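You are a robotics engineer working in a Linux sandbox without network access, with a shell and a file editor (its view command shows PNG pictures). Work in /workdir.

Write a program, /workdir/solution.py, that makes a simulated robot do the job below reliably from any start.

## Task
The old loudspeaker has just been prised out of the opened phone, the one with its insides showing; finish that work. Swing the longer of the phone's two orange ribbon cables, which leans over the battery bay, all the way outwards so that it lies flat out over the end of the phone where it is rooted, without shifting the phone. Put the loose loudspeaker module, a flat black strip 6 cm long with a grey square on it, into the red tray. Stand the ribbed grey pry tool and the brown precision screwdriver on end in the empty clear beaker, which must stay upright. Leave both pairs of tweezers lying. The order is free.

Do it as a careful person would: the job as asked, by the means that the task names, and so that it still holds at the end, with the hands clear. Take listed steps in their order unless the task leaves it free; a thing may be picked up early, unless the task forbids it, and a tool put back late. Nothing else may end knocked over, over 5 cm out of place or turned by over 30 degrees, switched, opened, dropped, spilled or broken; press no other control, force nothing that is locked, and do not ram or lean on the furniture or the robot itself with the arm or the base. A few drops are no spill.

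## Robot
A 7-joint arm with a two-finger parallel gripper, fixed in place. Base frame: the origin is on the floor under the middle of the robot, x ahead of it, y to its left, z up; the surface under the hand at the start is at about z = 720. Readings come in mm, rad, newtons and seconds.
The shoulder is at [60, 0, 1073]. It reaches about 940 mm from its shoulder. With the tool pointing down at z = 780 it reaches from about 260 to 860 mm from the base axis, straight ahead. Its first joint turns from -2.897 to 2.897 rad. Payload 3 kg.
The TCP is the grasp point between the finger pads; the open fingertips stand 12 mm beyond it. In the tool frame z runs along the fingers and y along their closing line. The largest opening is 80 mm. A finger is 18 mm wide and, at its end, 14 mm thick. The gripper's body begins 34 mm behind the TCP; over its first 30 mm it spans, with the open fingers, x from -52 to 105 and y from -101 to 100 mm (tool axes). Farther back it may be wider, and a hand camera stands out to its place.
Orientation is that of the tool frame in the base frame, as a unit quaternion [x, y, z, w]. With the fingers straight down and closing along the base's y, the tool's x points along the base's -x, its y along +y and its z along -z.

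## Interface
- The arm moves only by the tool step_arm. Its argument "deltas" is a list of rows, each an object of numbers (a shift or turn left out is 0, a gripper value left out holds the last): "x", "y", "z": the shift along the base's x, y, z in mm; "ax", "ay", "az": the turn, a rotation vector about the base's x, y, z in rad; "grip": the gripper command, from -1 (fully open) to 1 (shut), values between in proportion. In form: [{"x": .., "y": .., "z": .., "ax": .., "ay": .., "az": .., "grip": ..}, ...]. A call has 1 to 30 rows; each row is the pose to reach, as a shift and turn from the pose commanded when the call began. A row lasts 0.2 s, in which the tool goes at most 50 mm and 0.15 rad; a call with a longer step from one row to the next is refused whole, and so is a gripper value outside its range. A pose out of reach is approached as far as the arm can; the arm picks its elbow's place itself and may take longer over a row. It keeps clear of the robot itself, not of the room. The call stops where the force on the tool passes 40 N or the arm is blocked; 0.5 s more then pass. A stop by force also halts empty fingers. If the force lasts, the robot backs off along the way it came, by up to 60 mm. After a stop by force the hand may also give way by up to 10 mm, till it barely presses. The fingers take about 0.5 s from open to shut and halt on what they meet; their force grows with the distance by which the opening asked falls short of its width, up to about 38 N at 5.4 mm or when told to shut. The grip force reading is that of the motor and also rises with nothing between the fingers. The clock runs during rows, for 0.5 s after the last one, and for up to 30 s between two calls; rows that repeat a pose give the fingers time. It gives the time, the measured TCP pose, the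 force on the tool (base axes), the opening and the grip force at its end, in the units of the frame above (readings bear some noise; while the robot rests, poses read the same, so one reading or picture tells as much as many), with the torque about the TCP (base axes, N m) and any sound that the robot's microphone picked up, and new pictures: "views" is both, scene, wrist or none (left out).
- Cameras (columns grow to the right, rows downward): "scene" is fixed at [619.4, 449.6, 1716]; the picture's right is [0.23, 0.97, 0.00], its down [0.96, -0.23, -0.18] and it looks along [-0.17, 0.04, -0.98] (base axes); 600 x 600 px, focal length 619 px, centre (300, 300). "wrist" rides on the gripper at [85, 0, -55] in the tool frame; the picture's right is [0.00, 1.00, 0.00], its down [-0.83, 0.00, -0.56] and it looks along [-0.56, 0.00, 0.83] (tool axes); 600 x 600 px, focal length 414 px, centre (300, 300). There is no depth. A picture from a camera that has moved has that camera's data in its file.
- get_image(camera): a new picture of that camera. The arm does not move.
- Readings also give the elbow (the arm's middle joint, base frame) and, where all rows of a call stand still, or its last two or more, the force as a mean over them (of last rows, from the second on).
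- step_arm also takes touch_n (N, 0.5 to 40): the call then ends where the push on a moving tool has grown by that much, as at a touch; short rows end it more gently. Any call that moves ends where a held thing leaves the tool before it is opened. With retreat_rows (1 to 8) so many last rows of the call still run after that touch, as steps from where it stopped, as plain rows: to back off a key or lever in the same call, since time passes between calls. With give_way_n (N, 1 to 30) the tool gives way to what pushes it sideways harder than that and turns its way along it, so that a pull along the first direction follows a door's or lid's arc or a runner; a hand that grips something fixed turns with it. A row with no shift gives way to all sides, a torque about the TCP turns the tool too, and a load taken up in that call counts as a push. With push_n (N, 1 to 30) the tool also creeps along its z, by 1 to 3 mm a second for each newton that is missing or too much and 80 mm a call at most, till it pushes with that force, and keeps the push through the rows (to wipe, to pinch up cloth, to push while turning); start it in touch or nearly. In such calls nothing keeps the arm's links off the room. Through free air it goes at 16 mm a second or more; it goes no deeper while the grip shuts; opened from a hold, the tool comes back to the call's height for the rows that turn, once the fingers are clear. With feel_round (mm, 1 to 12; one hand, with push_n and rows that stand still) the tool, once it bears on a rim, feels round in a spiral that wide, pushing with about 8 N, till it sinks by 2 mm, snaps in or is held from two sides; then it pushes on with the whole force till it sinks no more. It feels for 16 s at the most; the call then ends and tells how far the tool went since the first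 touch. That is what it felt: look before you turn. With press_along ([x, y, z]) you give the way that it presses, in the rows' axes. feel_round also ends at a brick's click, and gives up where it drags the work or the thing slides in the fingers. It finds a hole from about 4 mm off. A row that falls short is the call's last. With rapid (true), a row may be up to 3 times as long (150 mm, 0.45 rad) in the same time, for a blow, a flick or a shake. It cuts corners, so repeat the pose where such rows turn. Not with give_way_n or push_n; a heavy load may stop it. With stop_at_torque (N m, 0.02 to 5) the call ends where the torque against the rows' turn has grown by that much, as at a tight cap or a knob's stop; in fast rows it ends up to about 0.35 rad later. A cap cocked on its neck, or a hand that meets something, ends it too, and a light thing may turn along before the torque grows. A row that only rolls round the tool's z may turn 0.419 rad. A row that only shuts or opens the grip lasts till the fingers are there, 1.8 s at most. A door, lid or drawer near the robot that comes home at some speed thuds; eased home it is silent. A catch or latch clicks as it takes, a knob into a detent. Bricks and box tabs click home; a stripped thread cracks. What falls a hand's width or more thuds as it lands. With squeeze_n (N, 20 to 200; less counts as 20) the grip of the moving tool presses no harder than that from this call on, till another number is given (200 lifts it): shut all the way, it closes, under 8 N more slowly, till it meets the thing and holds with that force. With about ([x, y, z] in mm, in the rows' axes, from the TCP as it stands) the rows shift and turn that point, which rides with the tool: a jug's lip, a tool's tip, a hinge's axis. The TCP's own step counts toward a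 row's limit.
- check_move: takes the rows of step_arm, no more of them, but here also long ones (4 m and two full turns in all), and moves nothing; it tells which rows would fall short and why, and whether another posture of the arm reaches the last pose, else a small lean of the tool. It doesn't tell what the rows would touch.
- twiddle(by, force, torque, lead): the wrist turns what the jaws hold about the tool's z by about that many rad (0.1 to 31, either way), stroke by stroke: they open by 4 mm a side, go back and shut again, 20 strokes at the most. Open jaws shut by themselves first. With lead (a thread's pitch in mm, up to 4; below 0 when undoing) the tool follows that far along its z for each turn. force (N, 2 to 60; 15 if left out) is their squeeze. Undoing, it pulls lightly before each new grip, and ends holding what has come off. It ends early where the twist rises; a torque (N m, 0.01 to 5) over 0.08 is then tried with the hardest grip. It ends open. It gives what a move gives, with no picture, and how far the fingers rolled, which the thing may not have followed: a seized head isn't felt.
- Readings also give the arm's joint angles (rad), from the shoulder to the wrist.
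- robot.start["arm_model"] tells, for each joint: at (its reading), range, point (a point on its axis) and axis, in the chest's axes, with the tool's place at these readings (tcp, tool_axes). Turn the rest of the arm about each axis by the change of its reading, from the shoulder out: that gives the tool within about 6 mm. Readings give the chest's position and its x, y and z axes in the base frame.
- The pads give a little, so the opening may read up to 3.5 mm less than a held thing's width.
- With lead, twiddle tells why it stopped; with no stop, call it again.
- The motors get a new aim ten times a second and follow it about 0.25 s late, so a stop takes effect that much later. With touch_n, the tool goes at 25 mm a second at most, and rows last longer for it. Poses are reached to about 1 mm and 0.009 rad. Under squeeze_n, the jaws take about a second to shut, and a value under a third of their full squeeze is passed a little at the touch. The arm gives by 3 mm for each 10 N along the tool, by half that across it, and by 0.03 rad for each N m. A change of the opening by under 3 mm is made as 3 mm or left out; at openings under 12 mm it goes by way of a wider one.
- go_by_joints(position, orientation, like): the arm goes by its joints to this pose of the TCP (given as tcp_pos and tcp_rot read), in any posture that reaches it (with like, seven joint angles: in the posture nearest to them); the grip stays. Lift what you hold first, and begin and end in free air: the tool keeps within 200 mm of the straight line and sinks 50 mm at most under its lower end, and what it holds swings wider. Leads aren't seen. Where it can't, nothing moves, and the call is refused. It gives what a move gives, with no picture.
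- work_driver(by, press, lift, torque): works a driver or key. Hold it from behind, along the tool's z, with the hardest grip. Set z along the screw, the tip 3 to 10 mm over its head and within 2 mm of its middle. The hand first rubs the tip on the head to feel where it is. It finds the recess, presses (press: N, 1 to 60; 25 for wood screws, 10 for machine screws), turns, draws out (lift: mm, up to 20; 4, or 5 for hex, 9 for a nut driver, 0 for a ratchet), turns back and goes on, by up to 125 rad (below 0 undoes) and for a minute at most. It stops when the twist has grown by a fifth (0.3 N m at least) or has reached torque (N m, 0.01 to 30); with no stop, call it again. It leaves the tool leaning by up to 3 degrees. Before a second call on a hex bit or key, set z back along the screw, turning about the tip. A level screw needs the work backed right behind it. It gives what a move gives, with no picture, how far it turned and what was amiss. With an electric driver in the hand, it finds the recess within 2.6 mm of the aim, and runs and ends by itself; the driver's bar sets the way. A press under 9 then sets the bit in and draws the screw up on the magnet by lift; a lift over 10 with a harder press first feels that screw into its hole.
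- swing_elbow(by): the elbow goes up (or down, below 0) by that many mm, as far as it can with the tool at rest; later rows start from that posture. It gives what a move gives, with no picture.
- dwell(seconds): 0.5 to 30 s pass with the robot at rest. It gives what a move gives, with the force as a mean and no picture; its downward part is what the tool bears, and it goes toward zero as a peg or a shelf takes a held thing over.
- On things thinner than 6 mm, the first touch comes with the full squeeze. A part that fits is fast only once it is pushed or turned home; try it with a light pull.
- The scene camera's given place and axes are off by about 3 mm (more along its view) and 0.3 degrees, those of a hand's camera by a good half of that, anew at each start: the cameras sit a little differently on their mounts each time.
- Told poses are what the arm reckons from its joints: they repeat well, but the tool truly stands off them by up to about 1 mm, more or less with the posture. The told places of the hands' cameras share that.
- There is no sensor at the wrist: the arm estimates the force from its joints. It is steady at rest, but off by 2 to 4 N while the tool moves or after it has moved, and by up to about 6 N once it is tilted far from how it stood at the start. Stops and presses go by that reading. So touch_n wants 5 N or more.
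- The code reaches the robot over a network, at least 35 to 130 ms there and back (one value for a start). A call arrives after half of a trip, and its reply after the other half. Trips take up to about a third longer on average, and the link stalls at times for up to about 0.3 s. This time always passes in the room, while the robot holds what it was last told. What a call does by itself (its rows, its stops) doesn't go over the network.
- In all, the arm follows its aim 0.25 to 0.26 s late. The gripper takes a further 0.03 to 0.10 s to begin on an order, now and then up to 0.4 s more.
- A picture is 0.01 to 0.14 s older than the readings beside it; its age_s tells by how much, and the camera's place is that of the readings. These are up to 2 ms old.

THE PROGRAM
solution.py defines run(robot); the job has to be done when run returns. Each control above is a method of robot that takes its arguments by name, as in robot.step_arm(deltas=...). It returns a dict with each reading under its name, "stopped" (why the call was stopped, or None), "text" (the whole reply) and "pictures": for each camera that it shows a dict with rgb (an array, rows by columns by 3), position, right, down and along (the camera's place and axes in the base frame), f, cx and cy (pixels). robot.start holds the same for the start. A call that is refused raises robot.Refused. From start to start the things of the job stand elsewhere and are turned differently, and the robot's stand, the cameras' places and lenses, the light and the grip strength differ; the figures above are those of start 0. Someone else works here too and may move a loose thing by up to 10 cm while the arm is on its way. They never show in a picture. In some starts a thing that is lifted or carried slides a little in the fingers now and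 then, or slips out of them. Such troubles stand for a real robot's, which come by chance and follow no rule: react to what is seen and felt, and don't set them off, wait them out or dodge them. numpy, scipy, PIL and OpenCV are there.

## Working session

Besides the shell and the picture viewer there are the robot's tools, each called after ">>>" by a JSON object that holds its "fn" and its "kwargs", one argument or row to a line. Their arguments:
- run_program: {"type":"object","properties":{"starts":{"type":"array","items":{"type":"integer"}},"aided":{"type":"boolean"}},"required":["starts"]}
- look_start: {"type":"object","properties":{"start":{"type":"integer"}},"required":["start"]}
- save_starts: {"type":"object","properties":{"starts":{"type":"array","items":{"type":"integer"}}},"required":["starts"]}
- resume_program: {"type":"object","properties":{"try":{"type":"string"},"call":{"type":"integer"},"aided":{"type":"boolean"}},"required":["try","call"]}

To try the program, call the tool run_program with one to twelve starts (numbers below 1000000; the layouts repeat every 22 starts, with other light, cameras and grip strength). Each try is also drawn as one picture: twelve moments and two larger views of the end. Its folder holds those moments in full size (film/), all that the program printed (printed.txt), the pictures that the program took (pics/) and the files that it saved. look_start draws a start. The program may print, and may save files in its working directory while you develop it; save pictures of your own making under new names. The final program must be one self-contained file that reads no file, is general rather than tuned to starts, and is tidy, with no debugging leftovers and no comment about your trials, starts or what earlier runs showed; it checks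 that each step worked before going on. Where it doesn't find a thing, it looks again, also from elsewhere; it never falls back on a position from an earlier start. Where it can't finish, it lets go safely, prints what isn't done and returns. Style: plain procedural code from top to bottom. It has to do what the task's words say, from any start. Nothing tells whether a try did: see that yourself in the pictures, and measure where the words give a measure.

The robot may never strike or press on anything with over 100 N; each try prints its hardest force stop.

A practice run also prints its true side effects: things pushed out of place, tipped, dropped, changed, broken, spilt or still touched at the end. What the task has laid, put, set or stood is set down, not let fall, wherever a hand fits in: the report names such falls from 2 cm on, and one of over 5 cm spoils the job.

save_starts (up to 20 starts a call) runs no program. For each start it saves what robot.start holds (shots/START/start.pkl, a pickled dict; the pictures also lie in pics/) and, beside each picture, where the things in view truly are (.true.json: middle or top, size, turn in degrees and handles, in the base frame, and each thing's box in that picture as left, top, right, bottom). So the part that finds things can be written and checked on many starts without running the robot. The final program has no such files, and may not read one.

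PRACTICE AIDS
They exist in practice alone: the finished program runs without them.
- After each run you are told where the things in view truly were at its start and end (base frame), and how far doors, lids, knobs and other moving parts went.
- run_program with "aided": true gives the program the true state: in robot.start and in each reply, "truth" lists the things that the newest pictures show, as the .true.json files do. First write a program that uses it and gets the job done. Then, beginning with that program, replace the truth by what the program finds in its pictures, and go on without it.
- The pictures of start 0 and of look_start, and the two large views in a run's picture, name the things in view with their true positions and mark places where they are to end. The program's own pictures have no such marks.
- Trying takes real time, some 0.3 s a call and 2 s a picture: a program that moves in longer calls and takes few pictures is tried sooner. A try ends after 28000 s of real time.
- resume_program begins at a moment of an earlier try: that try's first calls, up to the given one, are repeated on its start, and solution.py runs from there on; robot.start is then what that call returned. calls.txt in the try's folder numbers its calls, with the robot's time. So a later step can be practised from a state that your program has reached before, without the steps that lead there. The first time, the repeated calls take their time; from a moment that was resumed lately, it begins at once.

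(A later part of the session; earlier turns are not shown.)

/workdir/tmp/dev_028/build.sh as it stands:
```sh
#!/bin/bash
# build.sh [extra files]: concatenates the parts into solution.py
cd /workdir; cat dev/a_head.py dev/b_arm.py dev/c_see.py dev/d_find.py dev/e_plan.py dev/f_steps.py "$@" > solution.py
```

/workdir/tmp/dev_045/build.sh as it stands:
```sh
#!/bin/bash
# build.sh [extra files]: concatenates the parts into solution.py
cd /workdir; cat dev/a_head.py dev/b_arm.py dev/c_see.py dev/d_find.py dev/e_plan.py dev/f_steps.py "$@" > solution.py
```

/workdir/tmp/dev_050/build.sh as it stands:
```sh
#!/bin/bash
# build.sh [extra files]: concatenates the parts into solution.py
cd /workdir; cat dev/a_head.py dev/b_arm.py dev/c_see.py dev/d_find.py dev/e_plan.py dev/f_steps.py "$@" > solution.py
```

```bash
cd /workdir && cp solution.py tmp/solution_054.py && rm -rf tmp/dev_054 && cp -r dev tmp/dev_054 && head -8 runs/055_start176/printed.txt; ls runs/055_start176/pics | grep png | head -40 | tr '\n' ' '; cat tmp/lib.py; cat tmp/views.py; cat tmp/pics.py; cat dev/y_debug.py
```

```text
stand_tool: the screwdriver is nowhere to be seen
check_tool: the screwdriver does not stand in the beaker
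stand_tool: the screwdriver is nowhere to be seen
check_tool: the screwdriver does not stand in the beaker
stand_tool: the screwdriver is nowhere to be seen
check_tool: the screwdriver does not stand in the beaker
stand_tool: the screwdriver is nowhere to be seen
check_tool: the screwdriver does not stand in the beaker
000_scene.png 000_wrist.png 002_scene.png 005_wrist.png 008_wrist.png 012_wrist.png 024_wrist.png 028_wrist.png 032_wrist.png 036_wrist.png 039_scene.png 042_wrist.png 044_wrist.png 048_wrist.png 068_wrist.png 070_scene.png 073_wrist.png 075_wrist.png 077_wrist.png 080_wrist.png 082_wrist.png 085_wrist.png 087_wrist.png 090_wrist.png 092_wrist.png 095_wrist.png 097_wrist.png 1000_wrist.png 1002_wrist.png 1004_wrist.png 1006_wrist.png 100_wrist.png 1010_wrist.png 1012_wrist.png 1014_wrist.png 1016_wrist.png 104_wrist.png 107_wrist.png 109_wrist.png 111_wrist.png import sys,glob,pickle,numpy as np
sys.path.insert(0,'tmp'); sys.path.insert(0,'.')
from views import load
np.set_printoptions(precision=2,suppress=True,linewidth=200)
exec(''.join(open(f'dev/{n}.py').read() for n in 'a_head b_arm c_see d_find e_plan f_steps'.split()))
NAMES={"opened phone": "wide orange flat cable", "loudspeaker": "old loudspeaker module", "screwdriver": "precision screwdriver","pry tool": "ribbed pry tool", "beaker": "clear water beaker", "red tray": "red job tray"}
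_load=load
def load(r):
    V=_load(r)
    if 'camera_at' not in V[0]:
        v=next(v for v in V if v['camera']=='wrist')
        at=camera_place(SimpleNamespace(**v,camera_at=CAMERA_AT),v['pic'])
        for v in V: v['camera_at']=at
    return V
def view_of(v): return read_picture(SimpleNamespace(**v),v['pic'],v['camera'])
def truth(v,shape):
    for t in v['truth'] or []:
        if t['name']==NAMES[shape.name]: return t
def true_thing(v,shape):
    t=truth(v,shape)
    if not t: return None
    h=np.radians(t.get('yaw') or 0)+(np.pi if shape is DRIVER else 0)
    c=np.array([*t['centre'][:2],TABLE])-(5*level(h) if shape is DRIVER else 0)
    return SimpleNamespace(place=c,heading=h,z=t['centre'][2])
def runs(*ps): return [r.split('/')[1] for p in ps for r in sorted(glob.glob(f'runs/{p}_start*')) if glob.glob(r+'/views.pkl')]
import json
def newjob():
    st=pickle.load(open('shots/0/start.pkl','rb'))
    model={k:np.array(v,float) for k,v in st['arm_model'].items()}; chest=np.array(st['chest position'],float)
    job=SimpleNamespace(model=model,chest=chest,shoulder=chest+model['point'][1],scene_shift=np.zeros(3),camera_at=CAMERA_AT,load=np.zeros((0,3)),width=0.0,hints={},stood={},tried=np.zeros((0,3)),doubted={},attempt=0)
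    note(job,st); return job
def saved(job,run,name,opening=22.0):
    p=json.load(open(f'runs/{run}/pics/{name}.json')); p['rgb']=cv2.imread(f'runs/{run}/pics/{name}.png')[...,::-1].copy()
    cam=name.split('_')[1]
    if cam=='wrist':
        own=np.array([[0,1,0],np.cross(CAMERA_ALONG,[0,1,0]),CAMERA_ALONG]); job.frame=np.array([p['right'],p['down'],p['along']]).T@own
        job.place=np.array(p['position'])-job.frame@CAMERA_AT; job.opening=opening
    else:
        eye,s=np.array(p['position']),np.array(p['along']); job.middle=eye+s*(TABLE-eye[2])/s[2]
    return read_picture(job,p,cam)
import sys,pickle,cv2,numpy as np
def load(run):
    V=pickle.load(open(f'runs/{run}/views.pkl','rb'))
    for v in V: v['pic']['rgb']=cv2.imdecode(v['pic']['png'],1)
    return V
if __name__=='__main__':
    ims=[]
    for a in sys.argv[1:]:
        run,ids=a.split(':'); V=load(run)
        for i in ids.split(','):
            im=V[int(i)]['pic']['rgb'][...,::-1].copy(); cv2.putText(im,f'{run} v{i}',(5,18),0,0.55,(255,0,255),2); ims.append(im)
    n=min(3,len(ims))
    while len(ims)%n: ims.append(ims[0]*0)
    cv2.imwrite('tmp/a.png',np.vstack([np.hstack(ims[i:i+n]) for i in range(0,len(ims),n)]))
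import sys,cv2,glob,numpy as np
run=sys.argv[1]; size=int(sys.argv[3]) if len(sys.argv)>3 else 450; ims=[]
for i in sys.argv[2].split(','):
    f=sorted(glob.glob(f'runs/{run}/pics/{int(i):03d}_*.png'))[-1]; im=cv2.resize(cv2.imread(f),(size,size),interpolation=cv2.INTER_AREA); cv2.putText(im,i,(5,18),0,0.6,(255,0,255),2); ims.append(im)
n=min(1800//size,len(ims))
while len(ims)%n: ims.append(ims[0]*0)
cv2.imwrite('tmp/a.png',np.vstack([np.hstack(ims[i:i+n]) for i in range(0,len(ims),n)]))


# ---- development logging (never part of the final program)
import pickle as _pk, time as _tm, traceback as _tb
np.set_printoptions(precision=1, suppress=True, linewidth=200)
_log = open("log.txt", "w"); _J = [None]; _views = []
_NAMES = {"opened phone": "wide orange flat cable", "loudspeaker": "old loudspeaker module", "screwdriver": "precision screwdriver",
          "pry tool": "ribbed pry tool", "beaker": "clear water beaker", "red tray": "red job tray"}
def _say(*a):
    print("%5.0f" % (_J[0].reply["clock"] if _J[0] else 0), *a, file=_log, flush=True)
def _wrap(name, after):
    f = globals()[name]
    def g(*a, **k):
        try:
            r = f(*a, **k)
        except RuntimeError as e:
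            _say("  !", name, e); raise
        try: after(r, *a, **k)
        except Exception: _say(_tb.format_exc())
        return r
    globals()[name] = g
_note = note
def note(job, reply):
    _J[0] = job; _note(job, reply)
    if reply.get("stopped") and "as much as was asked" not in reply["stopped"]: _say("  STOP", reply["stopped"][:150], job.place, job.opening, reply["ft_force"], np.round(job.joints, 2).tolist())
_last = {}
def take(job, camera):
    r = job.robot.get_image(camera=camera); pic = r["pictures"][camera]
    job.truth = {t["name"]: t for t in r.get("truth") or []}
    for n in _NAMES.values():
        if n in job.truth:
            t = job.truth[n]; now = (t["centre"], t.get("yaw"), t.get("tilt"), t.get("now"))
            if n in _last and (np.abs(np.subtract(now[0], _last[n][0])).max() > 2.5): _say("    truth", n, now, t.get("foot_top_z"))
            if n not in _last or np.abs(np.subtract(now[0], _last[n][0])).max() > 2.5: _last[n] = now
    view = read_picture(job, pic, camera)
    view.number = len(_views)
    _views.append(dict(camera=camera, pic=pic, truth=r.get("truth"), place=job.place, frame=job.frame, opening=job.opening, load=job.load, camera_at=job.camera_at, clock=job.reply["clock"]))
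    return view
def _err(job, shape, thing):
    t = job.truth.get(_NAMES[shape.name])
    if not t or shape is PHONE: return ""
    c = np.array(t["centre"]) - (5 * level(np.radians(t["yaw"] + 180)) if shape is DRIVER else 0)
    return "err %s" % own_coordinates(thing, c)[:2]
def _search(r, view, shape, centre, half, count=1):
    _say("  search", shape.name, "v%d" % view.number, "scene" if half > 400 else "wrist", " ".join("%.2f" % t.score for t in r), r[0].place[:2], "%.0f" % np.degrees(r[0].heading), _err(_J[0], shape, r[0]))
_wrap("search", _search)
_wrap("confirm", lambda r, job, shape, thing: _say("  confirm", shape.name, "v%d %.2f" % (job.view.number, r.score), own_coordinates(thing, r.place)[:2], "%.3f" % (r.heading - thing.heading), _err(job, shape, r)))
_wrap("cheapest", lambda r, job, *a, **k: _say("  plan %.1f" % r.cost, np.minimum(np.min([gaps(job, p + hand_shape(r.opening) @ f.T).min(0) for p, f in r.poses], 0), 99), "z", np.round(r.poses[0][1][:, 2] * 100).astype(int), "roll %.2f" % r.poses[0][1][2, 1], r.poses[0][0],
      {k: np.round(np.array(v, float), 2).tolist() for k, v in vars(r).items() if k in ("final", "drop", "hand", "opening")}))
_wrap("lower", lambda r, job, place, beyond: _say("  lower %.1f" % r, "touch" if job.reply["stopped"] else "free", job.reply["ft_force"]))
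_wrap("grip", lambda r, job, opening: _say("  grip", opening, "->", job.opening, job.reply["grasp_force"], np.round(job.joints, 2).tolist()))
_wrap("cable_angle", lambda r, job, shape: _say("  cable %.1f" % r, "v%d" % (len(_views) - 1), job.truth.get("wide orange flat cable", {}).get("now")))
_wrap("standing", lambda r, view, shape, beaker: _say("  standing", shape.name, "v%d %.2f" % (view.number, r.score), (r.axis[-1] - beaker.place)[:2], (r.axis[0] - beaker.place)[:2]))
_wrap("doubt", lambda r, job, ok, place, trouble: ok or _say("  doubt yields", trouble))
_sound = soundness
def soundness(view, shape, thing):
    r = _sound(view, shape, thing)
    if _J[0].opening < 14 and _J[0].place[2] < TABLE + 35: _say("  sound", shape.name, "v%d %.2f" % (view.number, r), _err(_J[0], shape, thing))
    return r
_wrap("walls_show", lambda r, view, beaker: _say("  walls v%d %.2f" % (view.number, r)))
def _route(r, job, place, frame):
    if job.width: _say("  route", *["%.0f" % ((p + job.load @ f.T)[:, 2].min() - TABLE) for p, f in r[0]])
_wrap("route", _route)
for _n in ("survey", "swing_cable", "stow_speaker", "stand_tool", "put_back", "free_hand", "check_cable", "check_speaker", "check_tool"):
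    _wrap(_n, lambda r, *a, _n=_n: _say(_n, "done", "cpu %.0f" % _tm.process_time()))
    globals()[_n].__name__ = _n
_run = run
def run(robot):
    g = robot.go_by_joints
    def gj(**k):
        _say("  go_by_joints", _J[0].joints, np.array(k["like"]), _J[0].place, np.array(k["position"])); return g(**k)
    try: robot.go_by_joints = gj
    except Exception: pass
    try: _run(robot)
    finally:
        for v in _views:
            v["pic"] = dict(v["pic"]); v["pic"]["png"] = cv2.imencode(".png", v["pic"].pop("rgb"))[1]
        _pk.dump(_views, open("views.pkl", "wb"))
```

View /workdir/runs/055_start176/film.png

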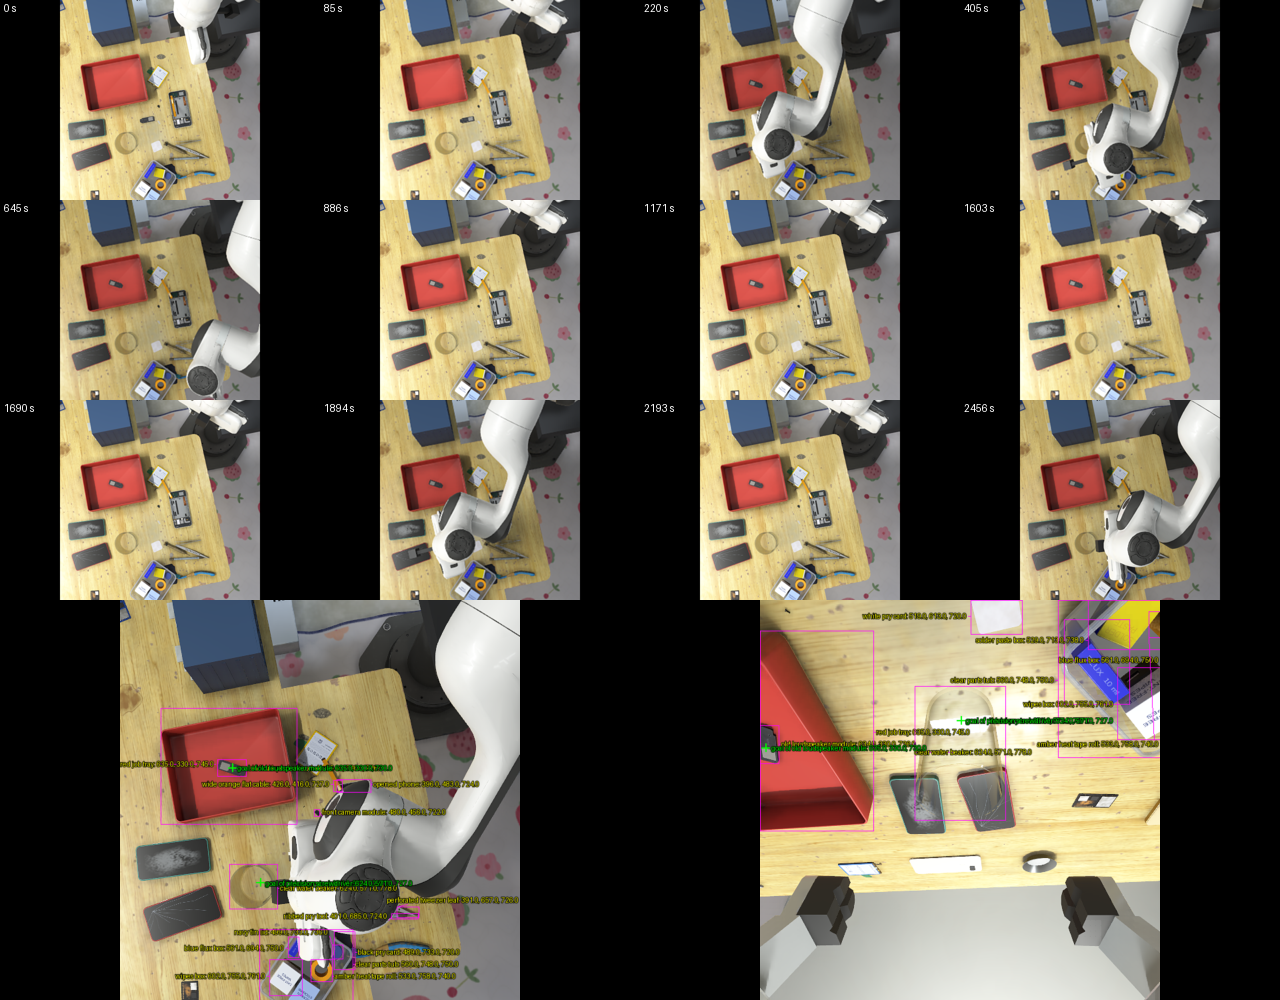

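```bash
cd /workdir && python tmp/pics.py 055_start176 70,73,75,77,80,82 600
```

```text
(no output)
```

View /workdir/tmp/a.png

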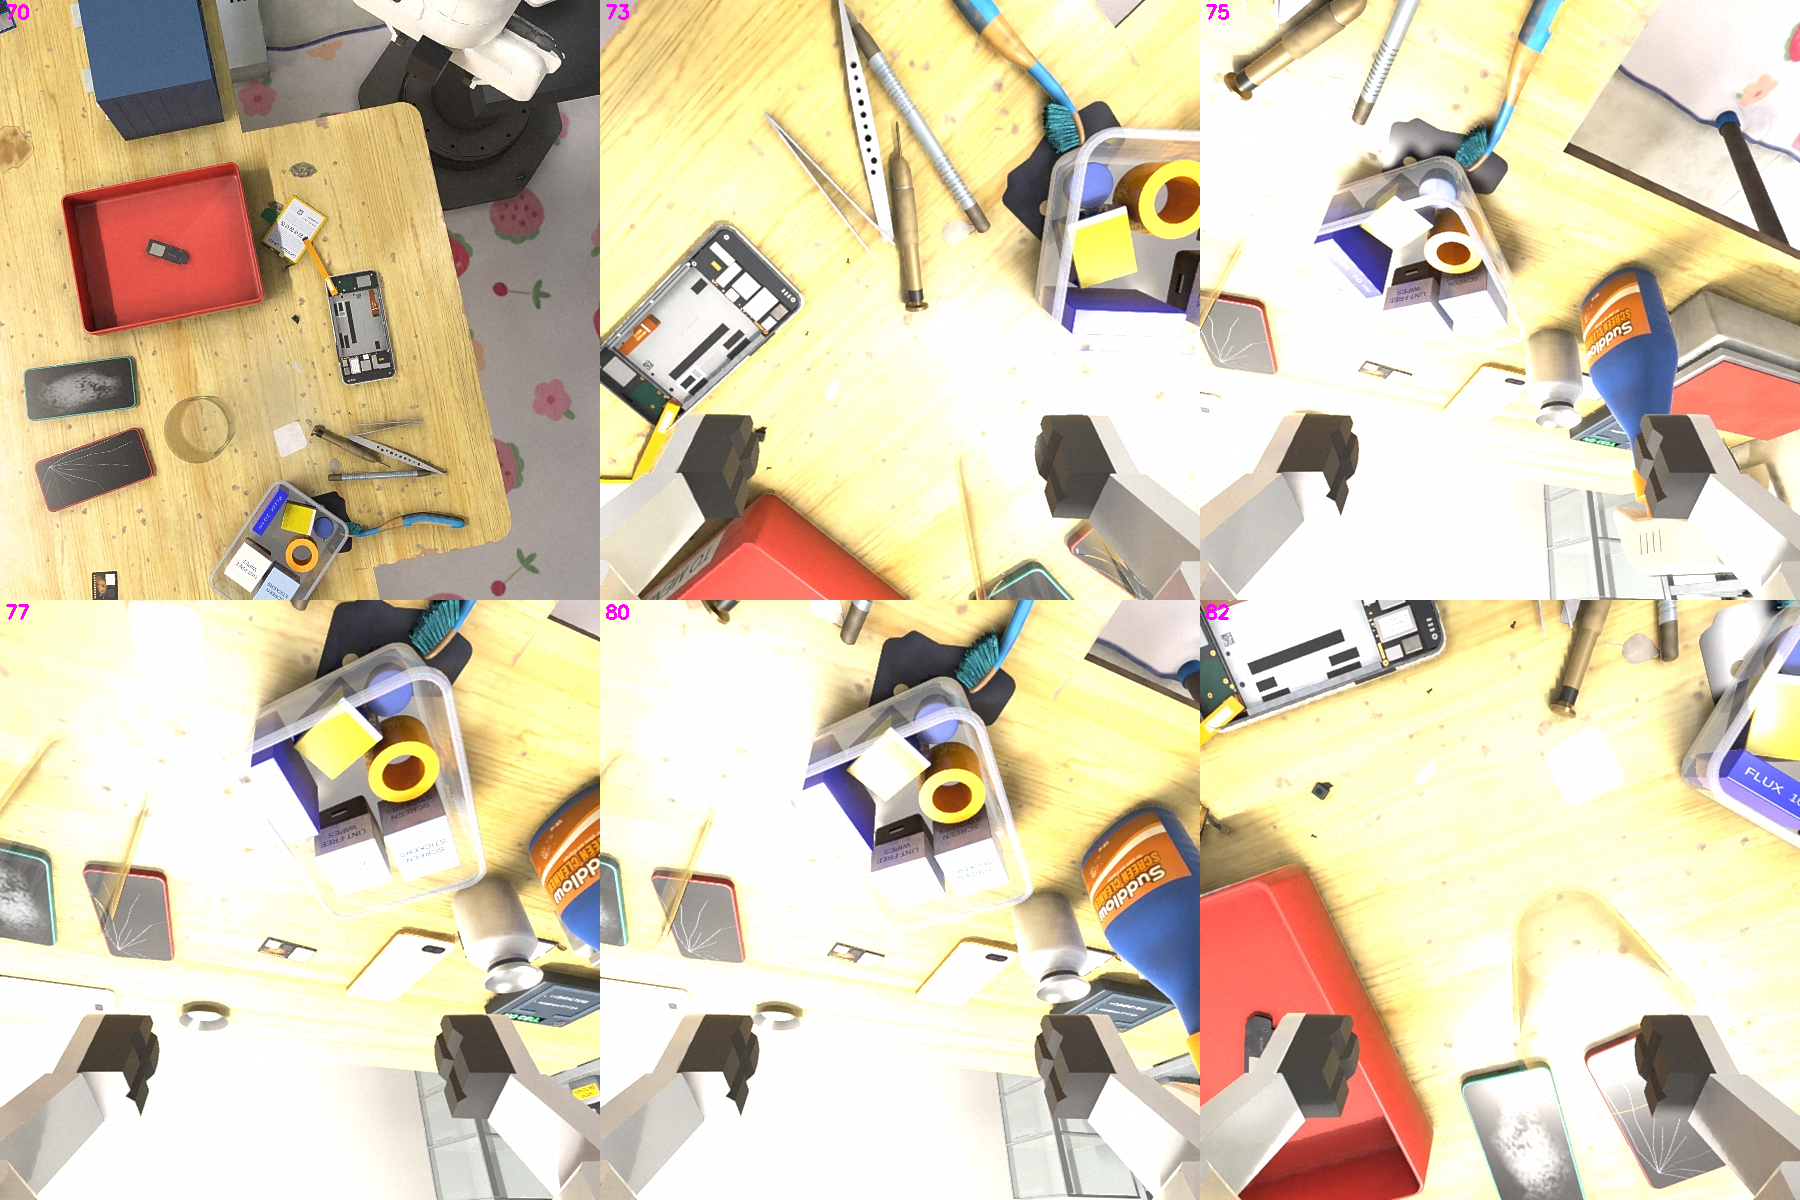

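>>> {"fn": "save_starts", "kwargs": {
  "starts": [1000,1001,1002,1003,1004,1005,1006,1007,1008,1009,1010,1011,1012,1013,1014,1015,1016,1017,1018,1019]
}}

```text
shots/1000: start.pkl, pics/000_scene.true.json, pics/000_wrist.true.json
shots/1001: start.pkl, pics/000_scene.true.json, pics/000_wrist.true.json
shots/1002: start.pkl, pics/000_scene.true.json, pics/000_wrist.true.json
shots/1003: start.pkl, pics/000_scene.true.json, pics/000_wrist.true.json
shots/1004: start.pkl, pics/000_scene.true.json, pics/000_wrist.true.json
shots/1005: start.pkl, pics/000_scene.true.json, pics/000_wrist.true.json
shots/1006: start.pkl, pics/000_scene.true.json, pics/000_wrist.true.json
shots/1007: start.pkl, pics/000_scene.true.json, pics/000_wrist.true.json
shots/1008: start.pkl, pics/000_scene.true.json, pics/000_wrist.true.json
shots/1009: start.pkl, pics/000_scene.true.json, pics/000_wrist.true.json
shots/1010: start.pkl, pics/000_scene.true.json, pics/000_wrist.true.json
shots/1011: start.pkl, pics/000_scene.true.json, pics/000_wrist.true.json
shots/1012: start.pkl, pics/000_scene.true.json, pics/000_wrist.true.json
shots/1013: start.pkl, pics/000_scene.true.json, pics/000_wrist.true.json
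shots/1014: start.pkl, pics/000_scene.true.json, pics/000_wrist.true.json
shots/1015: start.pkl, pics/000_scene.true.json, pics/000_wrist.true.json
shots/1016: start.pkl, pics/000_scene.true.json, pics/000_wrist.true.json
shots/1017: start.pkl, pics/000_scene.true.json, pics/000_wrist.true.json
shots/1018: start.pkl, pics/000_scene.true.json, pics/000_wrist.true.json
shots/1019: start.pkl, pics/000_scene.true.json, pics/000_wrist.true.json
```

```bash
cd /workdir && df -h . | tail -1; du -sh runs shots; ls shots | tr '\n' ' '; cat > tmp/expo.py <<'E'
import glob,cv2,numpy as np,re,sys
seen={}
for r in sorted(glob.glob('runs/*_start*')):
    s=int(r.split('start')[1]); seen[s]=r
rows=[]
for s,r in seen.items():
    fs=sorted(glob.glob(r+'/pics/*_wrist.png'))[:14]; sc=sorted(glob.glob(r+'/pics/*_scene.png'))[:2]
    if len(fs)<6: continue
    f=lambda p:cv2.imread(p)[:400]
    W=[f(p) for p in fs]; S=[cv2.imread(p) for p in sc]
    rows.append((np.mean([(w[...,1]>=250).mean() for w in W]),np.mean([(w[...,2]>=250).mean() for w in W]),np.median([np.percentile(w[...,1],70) for w in W]),(W[0][...,1]>=250).mean(),np.percentile(W[0][...,1],70),np.mean([(w[...,1]>=250).mean() for w in S]),np.percentile(S[-1][150:450,150:450,1],70),s,r))
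rows.sort(reverse=True)
print(len(rows))
for x in rows[:14]+sorted(rows,key=lambda x:x[2])[:5]+sorted(rows,key=lambda x:-x[5])[:5]: print('Gclip %.2f Rclip %.2f G70 %.0f | first %.2f %.0f | scene %.2f %.0f  %d %s'%x)
E
python tmp/expo.py
```

```text
/dev/vda        252G  9.7G   72G  12% /
7.3G	runs
195M	shots
0 1 10 1000 1001 1002 1003 1004 1005 1006 1007 1008 1009 1010 1011 1012 1013 1014 1015 1016 1017 1018 1019 11 12 13 14 15 16 17 18 19 2 20 21 22 23 24 25 26 27 28 29 3 30 31 32 33 34 35 36 37 38 39 4 40 46 5 6 7 8 9 
numpy/_core/fromnumeric.py:3860: RuntimeWarning: Mean of empty slice.
  return _methods._mean(a, axis=axis, dtype=dtype,
numpy/_core/_methods.py:144: RuntimeWarning: invalid value encountered in scalar divide
  ret = ret.dtype.type(ret / rcount)
Traceback (most recent call last):
  File "/workdir/tmp/expo.py", line 11, in <module>
    rows.append((np.mean([(w[...,1]>=250).mean() for w in W]),np.mean([(w[...,2]>=250).mean() for w in W]),np.median([np.percentile(w[...,1],70) for w in W]),(W[0][...,1]>=250).mean(),np.percentile(W[0][...,1],70),np.mean([(w[...,1]>=250).mean() for w in S]),np.percentile(S[-1][150:450,150:450,1],70),s,r))
                                                                                                                                                                                                                                                                                 ~^^^^
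IndexError: list index out of range
```

```bash
cd /workdir && sed -i 's/if len(fs)<6: continue/if len(fs)<6 or not sc: continue/' tmp/expo.py && python tmp/expo.py
```

```text
129
Gclip 0.56 Rclip 0.71 G70 255 | first 0.48 254 | scene 0.02 197  176 runs/055_start176
Gclip 0.07 Rclip 0.30 G70 208 | first 0.05 207 | scene 0.00 165  102 runs/029_start102
Gclip 0.06 Rclip 0.11 G70 212 | first 0.11 219 | scene 0.00 157  140 runs/051_start140
Gclip 0.06 Rclip 0.14 G70 210 | first 0.06 214 | scene 0.07 192  161 runs/054_start161
Gclip 0.03 Rclip 0.05 G70 189 | first 0.00 189 | scene 0.10 197  119 runs/049_start119
Gclip 0.03 Rclip 0.06 G70 198 | first 0.01 193 | scene 0.00 178  4 runs/047_start4
Gclip 0.03 Rclip 0.05 G70 192 | first 0.02 206 | scene 0.10 199  120 runs/049_start120
Gclip 0.03 Rclip 0.08 G70 202 | first 0.01 202 | scene 0.01 193  22 runs/015_start22
Gclip 0.03 Rclip 0.03 G70 183 | first 0.00 191 | scene 0.03 193  2 runs/009_start2
Gclip 0.02 Rclip 0.10 G70 186 | first 0.00 180 | scene 0.05 187  42 runs/017_start42
Gclip 0.02 Rclip 0.07 G70 200 | first 0.01 194 | scene 0.03 184  3 runs/010_start3
Gclip 0.02 Rclip 0.04 G70 180 | first 0.05 206 | scene 0.06 189  129 runs/045_start129
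Gclip 0.02 Rclip 0.04 G70 190 | first 0.01 176 | scene 0.08 212  174 runs/055_start174
Gclip 0.02 Rclip 0.07 G70 197 | first 0.03 204 | scene 0.01 184  156 runs/052_start156
Gclip 0.00 Rclip 0.00 G70 124 | first 0.00 120 | scene 0.01 179  169 runs/055_start169
Gclip 0.00 Rclip 0.00 G70 145 | first 0.00 149 | scene 0.00 150  53 runs/028_start53
Gclip 0.00 Rclip 0.00 G70 148 | first 0.00 167 | scene 0.00 154  21 runs/012_start21
Gclip 0.00 Rclip 0.00 G70 150 | first 0.00 146 | scene 0.00 150  162 runs/054_start162
Gclip 0.00 Rclip 0.00 G70 150 | first 0.00 155 | scene 0.00 147  55 runs/028_start55
Gclip 0.00 Rclip 0.01 G70 174 | first 0.00 195 | scene 0.14 203  127 runs/048_start127
Gclip 0.03 Rclip 0.05 G70 189 | first 0.00 189 | scene 0.10 197  119 runs/049_start119
Gclip 0.03 Rclip 0.05 G70 192 | first 0.02 206 | scene 0.10 199  120 runs/049_start120
Gclip 0.01 Rclip 0.02 G70 186 | first 0.00 187 | scene 0.10 200  130 runs/045_start130
Gclip 0.02 Rclip 0.04 G70 190 | first 0.01 176 | scene 0.08 212  174 runs/055_start174
```

>>> {"fn": "save_starts", "kwargs": {
  "starts": [1020,1021,1022,1023,1024,1025,1026,1027,1028,1029,1030,1031,1032,1033,1034,1035,1036,1037,1038,1039]
}}

```text
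shots/1020: start.pkl, pics/000_scene.true.json, pics/000_wrist.true.json
shots/1021: start.pkl, pics/000_scene.true.json, pics/000_wrist.true.json
shots/1022: start.pkl, pics/000_scene.true.json, pics/000_wrist.true.json
shots/1023: start.pkl, pics/000_scene.true.json, pics/000_wrist.true.json
shots/1024: start.pkl, pics/000_scene.true.json, pics/000_wrist.true.json
shots/1025: start.pkl, pics/000_scene.true.json, pics/000_wrist.true.json
shots/1026: start.pkl, pics/000_scene.true.json, pics/000_wrist.true.json
shots/1027: start.pkl, pics/000_scene.true.json, pics/000_wrist.true.json
shots/1028: start.pkl, pics/000_scene.true.json, pics/000_wrist.true.json
shots/1029: start.pkl, pics/000_scene.true.json, pics/000_wrist.true.json
shots/1030: start.pkl, pics/000_scene.true.json, pics/000_wrist.true.json
shots/1031: start.pkl, pics/000_scene.true.json, pics/000_wrist.true.json
shots/1032: start.pkl, pics/000_scene.true.json, pics/000_wrist.true.json
shots/1033: start.pkl, pics/000_scene.true.json, pics/000_wrist.true.json
shots/1034: start.pkl, pics/000_scene.true.json, pics/000_wrist.true.json
shots/1035: start.pkl, pics/000_scene.true.json, pics/000_wrist.true.json
shots/1036: start.pkl, pics/000_scene.true.json, pics/000_wrist.true.json
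shots/1037: start.pkl, pics/000_scene.true.json, pics/000_wrist.true.json
shots/1038: start.pkl, pics/000_scene.true.json, pics/000_wrist.true.json
shots/1039: start.pkl, pics/000_scene.true.json, pics/000_wrist.true.json
```

>>> {"fn": "save_starts", "kwargs": {
  "starts": [1040,1041,1042,1043,1044,1045,1046,1047,1048,1049,1050,1051,1052,1053,1054,1055,1056,1057,1058,1059]
}}

```text
shots/1040: start.pkl, pics/000_scene.true.json, pics/000_wrist.true.json
shots/1041: start.pkl, pics/000_scene.true.json, pics/000_wrist.true.json
shots/1042: start.pkl, pics/000_scene.true.json, pics/000_wrist.true.json
shots/1043: start.pkl, pics/000_scene.true.json, pics/000_wrist.true.json
shots/1044: start.pkl, pics/000_scene.true.json, pics/000_wrist.true.json
shots/1045: start.pkl, pics/000_scene.true.json, pics/000_wrist.true.json
shots/1046: start.pkl, pics/000_scene.true.json, pics/000_wrist.true.json
shots/1047: start.pkl, pics/000_scene.true.json, pics/000_wrist.true.json
shots/1048: start.pkl, pics/000_scene.true.json, pics/000_wrist.true.json
shots/1049: start.pkl, pics/000_scene.true.json, pics/000_wrist.true.json
shots/1050: start.pkl, pics/000_scene.true.json, pics/000_wrist.true.json
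shots/1051: start.pkl, pics/000_scene.true.json, pics/000_wrist.true.json
shots/1052: start.pkl, pics/000_scene.true.json, pics/000_wrist.true.json
shots/1053: start.pkl, pics/000_scene.true.json, pics/000_wrist.true.json
shots/1054: start.pkl, pics/000_scene.true.json, pics/000_wrist.true.json
shots/1055: start.pkl, pics/000_scene.true.json, pics/000_wrist.true.json
shots/1056: start.pkl, pics/000_scene.true.json, pics/000_wrist.true.json
shots/1057: start.pkl, pics/000_scene.true.json, pics/000_wrist.true.json
shots/1058: start.pkl, pics/000_scene.true.json, pics/000_wrist.true.json
shots/1059: start.pkl, pics/000_scene.true.json, pics/000_wrist.true.json
```

>>> {"fn": "save_starts", "kwargs": {
  "starts": [1060,1061,1062,1063,1064,1065,1066,1067,1068,1069,1070,1071,1072,1073,1074,1075,1076,1077,1078,1079]
}}

```text
shots/1060: start.pkl, pics/000_scene.true.json, pics/000_wrist.true.json
shots/1061: start.pkl, pics/000_scene.true.json, pics/000_wrist.true.json
shots/1062: start.pkl, pics/000_scene.true.json, pics/000_wrist.true.json
shots/1063: start.pkl, pics/000_scene.true.json, pics/000_wrist.true.json
shots/1064: start.pkl, pics/000_scene.true.json, pics/000_wrist.true.json
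shots/1065: start.pkl, pics/000_scene.true.json, pics/000_wrist.true.json
shots/1066: start.pkl, pics/000_scene.true.json, pics/000_wrist.true.json
shots/1067: start.pkl, pics/000_scene.true.json, pics/000_wrist.true.json
shots/1068: start.pkl, pics/000_scene.true.json, pics/000_wrist.true.json
shots/1069: start.pkl, pics/000_scene.true.json, pics/000_wrist.true.json
shots/1070: start.pkl, pics/000_scene.true.json, pics/000_wrist.true.json
shots/1071: start.pkl, pics/000_scene.true.json, pics/000_wrist.true.json
shots/1072: start.pkl, pics/000_scene.true.json, pics/000_wrist.true.json
shots/1073: start.pkl, pics/000_scene.true.json, pics/000_wrist.true.json
shots/1074: start.pkl, pics/000_scene.true.json, pics/000_wrist.true.json
shots/1075: start.pkl, pics/000_scene.true.json, pics/000_wrist.true.json
shots/1076: start.pkl, pics/000_scene.true.json, pics/000_wrist.true.json
shots/1077: start.pkl, pics/000_scene.true.json, pics/000_wrist.true.json
shots/1078: start.pkl, pics/000_scene.true.json, pics/000_wrist.true.json
shots/1079: start.pkl, pics/000_scene.true.json, pics/000_wrist.true.json
```

>>> {"fn": "save_starts", "kwargs": {
  "starts": [1080,1081,1082,1083,1084,1085,1086,1087,1088,1089,1090,1091,1092,1093,1094,1095,1096,1097,1098,1099]
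}}

```text
shots/1080: start.pkl, pics/000_scene.true.json, pics/000_wrist.true.json
shots/1081: start.pkl, pics/000_scene.true.json, pics/000_wrist.true.json
shots/1082: start.pkl, pics/000_scene.true.json, pics/000_wrist.true.json
shots/1083: start.pkl, pics/000_scene.true.json, pics/000_wrist.true.json
shots/1084: start.pkl, pics/000_scene.true.json, pics/000_wrist.true.json
shots/1085: start.pkl, pics/000_scene.true.json, pics/000_wrist.true.json
shots/1086: start.pkl, pics/000_scene.true.json, pics/000_wrist.true.json
shots/1087: start.pkl, pics/000_scene.true.json, pics/000_wrist.true.json
shots/1088: start.pkl, pics/000_scene.true.json, pics/000_wrist.true.json
shots/1089: start.pkl, pics/000_scene.true.json, pics/000_wrist.true.json
shots/1090: start.pkl, pics/000_scene.true.json, pics/000_wrist.true.json
shots/1091: start.pkl, pics/000_scene.true.json, pics/000_wrist.true.json
shots/1092: start.pkl, pics/000_scene.true.json, pics/000_wrist.true.json
shots/1093: start.pkl, pics/000_scene.true.json, pics/000_wrist.true.json
shots/1094: start.pkl, pics/000_scene.true.json, pics/000_wrist.true.json
shots/1095: start.pkl, pics/000_scene.true.json, pics/000_wrist.true.json
shots/1096: start.pkl, pics/000_scene.true.json, pics/000_wrist.true.json
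shots/1097: start.pkl, pics/000_scene.true.json, pics/000_wrist.true.json
shots/1098: start.pkl, pics/000_scene.true.json, pics/000_wrist.true.json
shots/1099: start.pkl, pics/000_scene.true.json, pics/000_wrist.true.json
```

>>> {"fn": "save_starts", "kwargs": {
  "starts": [1100,1101,1102,1103,1104,1105,1106,1107,1108,1109,1110,1111,1112,1113,1114,1115,1116,1117,1118,176]
}}

```text
shots/1100: start.pkl, pics/000_scene.true.json, pics/000_wrist.true.json
shots/1101: start.pkl, pics/000_scene.true.json, pics/000_wrist.true.json
shots/1102: start.pkl, pics/000_scene.true.json, pics/000_wrist.true.json
shots/1103: start.pkl, pics/000_scene.true.json, pics/000_wrist.true.json
shots/1104: start.pkl, pics/000_scene.true.json, pics/000_wrist.true.json
shots/1105: start.pkl, pics/000_scene.true.json, pics/000_wrist.true.json
shots/1106: start.pkl, pics/000_scene.true.json, pics/000_wrist.true.json
shots/1107: start.pkl, pics/000_scene.true.json, pics/000_wrist.true.json
shots/1108: start.pkl, pics/000_scene.true.json, pics/000_wrist.true.json
shots/1109: start.pkl, pics/000_scene.true.json, pics/000_wrist.true.json
shots/1110: start.pkl, pics/000_scene.true.json, pics/000_wrist.true.json
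shots/1111: start.pkl, pics/000_scene.true.json, pics/000_wrist.true.json
shots/1112: start.pkl, pics/000_scene.true.json, pics/000_wrist.true.json
shots/1113: start.pkl, pics/000_scene.true.json, pics/000_wrist.true.json
shots/1114: start.pkl, pics/000_scene.true.json, pics/000_wrist.true.json
shots/1115: start.pkl, pics/000_scene.true.json, pics/000_wrist.true.json
shots/1116: start.pkl, pics/000_scene.true.json, pics/000_wrist.true.json
shots/1117: start.pkl, pics/000_scene.true.json, pics/000_wrist.true.json
shots/1118: start.pkl, pics/000_scene.true.json, pics/000_wrist.true.json
shots/176: start.pkl, pics/000_scene.true.json, pics/000_wrist.true.json
```

```bash
cd /workdir; cat > tmp/expo2.py <<'E'
import glob,cv2,numpy as np,re,sys
rows=[]
for r in sorted(glob.glob('shots/*')):
    s=int(r.split('/')[1]); w=cv2.imread(r+'/pics/000_wrist.png'); c=cv2.imread(r+'/pics/000_scene.png')
    rows.append(((w[...,1]>=250).mean(),(w[...,2]>=250).mean(),np.percentile(w[:400,:,1],70),w.mean(),(c[...,1]>=250).mean(),(c[...,2]>=250).mean(),np.percentile(c[150:450,150:450,1],70),c.mean(),s,s%22))
print(len(rows))
for t,k,n in (('wrist bright',lambda x:-x[1],8),('wrist dark',lambda x:x[2],4),('scene bright',lambda x:-x[5],4),('scene dark',lambda x:x[6],4)):
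    print(t)
    for x in sorted(rows,key=k)[:n]: print(' wrist Gclip %.2f Rclip %.2f G70 %.0f mean %.0f | scene %.2f %.2f G70 %.0f mean %.0f  start %d layout %d'%x)
E
python tmp/expo2.py
```

```text
162
wrist bright
 wrist Gclip 0.55 Rclip 0.62 G70 254 mean 207 | scene 0.02 0.10 G70 198 mean 150  start 176 layout 0
 wrist Gclip 0.16 Rclip 0.41 G70 236 mean 178 | scene 0.00 0.05 G70 181 mean 148  start 1011 layout 21
 wrist Gclip 0.21 Rclip 0.39 G70 234 mean 178 | scene 0.10 0.19 G70 200 mean 168  start 1087 layout 9
 wrist Gclip 0.20 Rclip 0.31 G70 214 mean 173 | scene 0.00 0.00 G70 176 mean 140  start 1060 layout 4
 wrist Gclip 0.05 Rclip 0.26 G70 215 mean 166 | scene 0.01 0.07 G70 186 mean 161  start 1000 layout 10
 wrist Gclip 0.10 Rclip 0.18 G70 208 mean 163 | scene 0.06 0.11 G70 191 mean 161  start 38 layout 16
 wrist Gclip 0.03 Rclip 0.18 G70 210 mean 170 | scene 0.00 0.00 G70 169 mean 139  start 8 layout 8
 wrist Gclip 0.01 Rclip 0.14 G70 195 mean 156 | scene 0.00 0.02 G70 196 mean 146  start 1048 layout 14
wrist dark
 wrist Gclip 0.00 Rclip 0.00 G70 113 mean 107 | scene 0.12 0.29 G70 233 mean 172  start 1037 layout 3
 wrist Gclip 0.00 Rclip 0.00 G70 118 mean 101 | scene 0.00 0.00 G70 141 mean 122  start 1059 layout 3
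 wrist Gclip 0.00 Rclip 0.00 G70 118 mean 104 | scene 0.00 0.00 G70 164 mean 122  start 36 layout 14
 wrist Gclip 0.00 Rclip 0.00 G70 123 mean 110 | scene 0.00 0.00 G70 174 mean 141  start 1034 layout 0
scene bright
 wrist Gclip 0.00 Rclip 0.00 G70 113 mean 107 | scene 0.12 0.29 G70 233 mean 172  start 1037 layout 3
 wrist Gclip 0.00 Rclip 0.01 G70 166 mean 134 | scene 0.04 0.22 G70 201 mean 160  start 1064 layout 8
 wrist Gclip 0.21 Rclip 0.39 G70 234 mean 178 | scene 0.10 0.19 G70 200 mean 168  start 1087 layout 9
 wrist Gclip 0.01 Rclip 0.02 G70 194 mean 161 | scene 0.12 0.17 G70 209 mean 167  start 1101 layout 1
scene dark
 wrist Gclip 0.00 Rclip 0.00 G70 140 mean 103 | scene 0.00 0.00 G70 141 mean 118  start 1026 layout 14
 wrist Gclip 0.00 Rclip 0.00 G70 118 mean 101 | scene 0.00 0.00 G70 141 mean 122  start 1059 layout 3
 wrist Gclip 0.00 Rclip 0.00 G70 149 mean 115 | scene 0.01 0.00 G70 141 mean 114  start 11 layout 11
 wrist Gclip 0.00 Rclip 0.01 G70 179 mean 148 | scene 0.00 0.00 G70 147 mean 114  start 1002 layout 12
```

```bash
cd /workdir && dev/build.sh dev/y_debug.py && cat > tmp/clip.py <<'E'
import cv2,numpy as np
for f,box in (('runs/055_start176/pics/073_wrist.png',(0,0,600,400)),('runs/055_start176/pics/082_wrist.png',(100,100,480,400)),('shots/1011/pics/000_wrist.png',(0,0,600,400)),('shots/1087/pics/000_wrist.png',(0,0,600,400))):
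    im=cv2.GaussianBlur(cv2.imread(f).astype(np.float32),(0,0),1.5)[box[1]:box[3],box[0]:box[2]].reshape(-1,3)
    B,G,R=im.T
    print(f)
    for b in range(80,256,12):
        m=(B>=b)&(B<b+12)&((G>1.15*B)|(G>248))&(R>G*0.97)&(R<1.3*G)
        if m.sum()>30: print('  B %3d n %6d  G %s R %s'%(b+6,m.sum(),np.percentile(G[m],(10,50,90)).round(),np.percentile(R[m],(10,50,90)).round()))
im=cv2.imread('runs/055_start176/pics/073_wrist.png')
print(im[330:334,340:348].reshape(-1,3).T)
E
python tmp/clip.py
```

```text
runs/055_start176/pics/073_wrist.png
  B  86 n   2781  G [110. 136. 254.] R [125. 160. 254.]
  B  98 n   3581  G [125. 163. 254.] R [141. 192. 254.]
  B 110 n   4348  G [144. 182. 254.] R [163. 217. 254.]
  B 122 n   7177  G [164. 199. 226.] R [185. 233. 253.]
  B 134 n  14312  G [185. 216. 233.] R [211. 247. 254.]
  B 146 n  16967  G [194. 229. 244.] R [223. 253. 255.]
  B 158 n  19324  G [220. 246. 254.] R [242. 254. 255.]
  B 170 n  21299  G [240. 254. 255.] R [253. 254. 255.]
  B 182 n  18489  G [250. 254. 255.] R [254. 254. 255.]
  B 194 n  17399  G [253. 254. 255.] R [254. 254. 255.]
  B 206 n  16377  G [254. 254. 255.] R [254. 254. 255.]
  B 218 n   8508  G [254. 254. 255.] R [254. 254. 255.]
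  B 230 n   4782  G [254. 254. 255.] R [254. 254. 255.]
  B 242 n   6007  G [249. 254. 255.] R [252. 254. 255.]
  B 254 n  23894  G [253. 254. 255.] R [254. 254. 255.]
runs/055_start176/pics/082_wrist.png
  B  86 n    238  G [118. 139. 145.] R [135. 175. 181.]
  B  98 n    398  G [128. 151. 161.] R [138. 183. 196.]
  B 110 n    401  G [155. 171. 182.] R [178. 204. 220.]
  B 122 n    521  G [173. 189. 200.] R [197. 225. 239.]
  B 134 n    909  G [190. 210. 217.] R [213. 244. 251.]
  B 146 n   1633  G [204. 220. 233.] R [229. 250. 253.]
  B 158 n   2391  G [218. 238. 250.] R [241. 253. 254.]
  B 170 n   4953  G [235. 249. 254.] R [253. 254. 255.]
  B 182 n   6287  G [244. 254. 255.] R [253. 254. 255.]
  B 194 n   9815  G [252. 254. 255.] R [254. 254. 255.]
  B 206 n  20986  G [254. 254. 255.] R [254. 254. 255.]
  B 218 n  32771  G [254. 254. 255.] R [254. 254. 255.]
  B 230 n  13110  G [254. 254. 255.] R [254. 254. 255.]
  B 242 n   3980  G [254. 254. 255.] R [254. 254. 255.]
  B 254 n  10031  G [254. 254. 255.] R [254. 254. 255.]
shots/1011/pics/000_wrist.png
  B  86 n   2910  G [106. 132. 141.] R [121. 157. 170.]
  B  98 n   1942  G [114. 144. 171.] R [128. 172. 209.]
  B 110 n   2723  G [128. 154. 183.] R [143. 183. 220.]
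  B 122 n   4457  G [144. 184. 209.] R [164. 220. 252.]
  B 134 n   9264  G [163. 214. 221.] R [184. 252. 254.]
  B 146 n  18660  G [200. 226. 234.] R [232. 253. 254.]
  B 158 n  31650  G [220. 236. 243.] R [249. 253. 254.]
  B 170 n  24437  G [230. 243. 250.] R [251. 254. 255.]
  B 182 n   7526  G [237. 247. 253.] R [251. 254. 255.]
  B 194 n   3004  G [237. 251. 254.] R [252. 254. 255.]
  B 206 n   2194  G [245. 254. 255.] R [253. 254. 255.]
  B 218 n   1842  G [253. 255. 255.] R [254. 255. 255.]
  B 230 n   1279  G [249. 252. 255.] R [253. 255. 255.]
  B 242 n   1892  G [250. 254. 255.] R [254. 255. 255.]
  B 254 n  10546  G [253. 255. 255.] R [252. 255. 255.]
shots/1087/pics/000_wrist.png
  B  86 n   1054  G [101. 119. 133.] R [109. 130. 149.]
  B  98 n   1216  G [115. 125. 150.] R [124. 149. 169.]
  B 110 n   1131  G [125. 146. 178.] R [135. 159. 195.]
  B 122 n   1372  G [147. 172. 210.] R [157. 188. 243.]
  B 134 n   2933  G [170. 207. 218.] R [181. 231. 248.]
  B 146 n   7036  G [192. 218. 226.] R [206. 242. 250.]
  B 158 n  20383  G [209. 228. 234.] R [222. 248. 252.]
  B 170 n  30066  G [224. 236. 243.] R [240. 252. 254.]
  B 182 n  23533  G [232. 245. 251.] R [245. 254. 255.]
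  B 194 n  10610  G [242. 252. 254.] R [251. 254. 255.]
  B 206 n   5941  G [250. 254. 255.] R [254. 255. 255.]
  B 218 n   3242  G [253. 255. 255.] R [254. 255. 255.]
  B 230 n   2154  G [253. 255. 255.] R [254. 255. 255.]
  B 242 n   1472  G [252. 255. 255.] R [253. 255. 255.]
  B 254 n   4072  G [253. 255. 255.] R [251. 255. 255.]
[[254 255 255 255 255 255 254 254 254 255 255 255 255 255 255 253 255 255
  255 253 251 250 254 255 255 255 255 255 254 254 255 254]
 [255 255 255 255 255 255 251 252 254 255 255 255 254 253 253 252 255 255
  255 255 252 250 253 254 255 255 255 254 254 254 254 253]
 [254 255 255 255 255 255 254 254 254 255 255 255 254 255 255 253 255 255
  255 255 250 249 254 255 255 255 255 254 253 253 254 253]]
```

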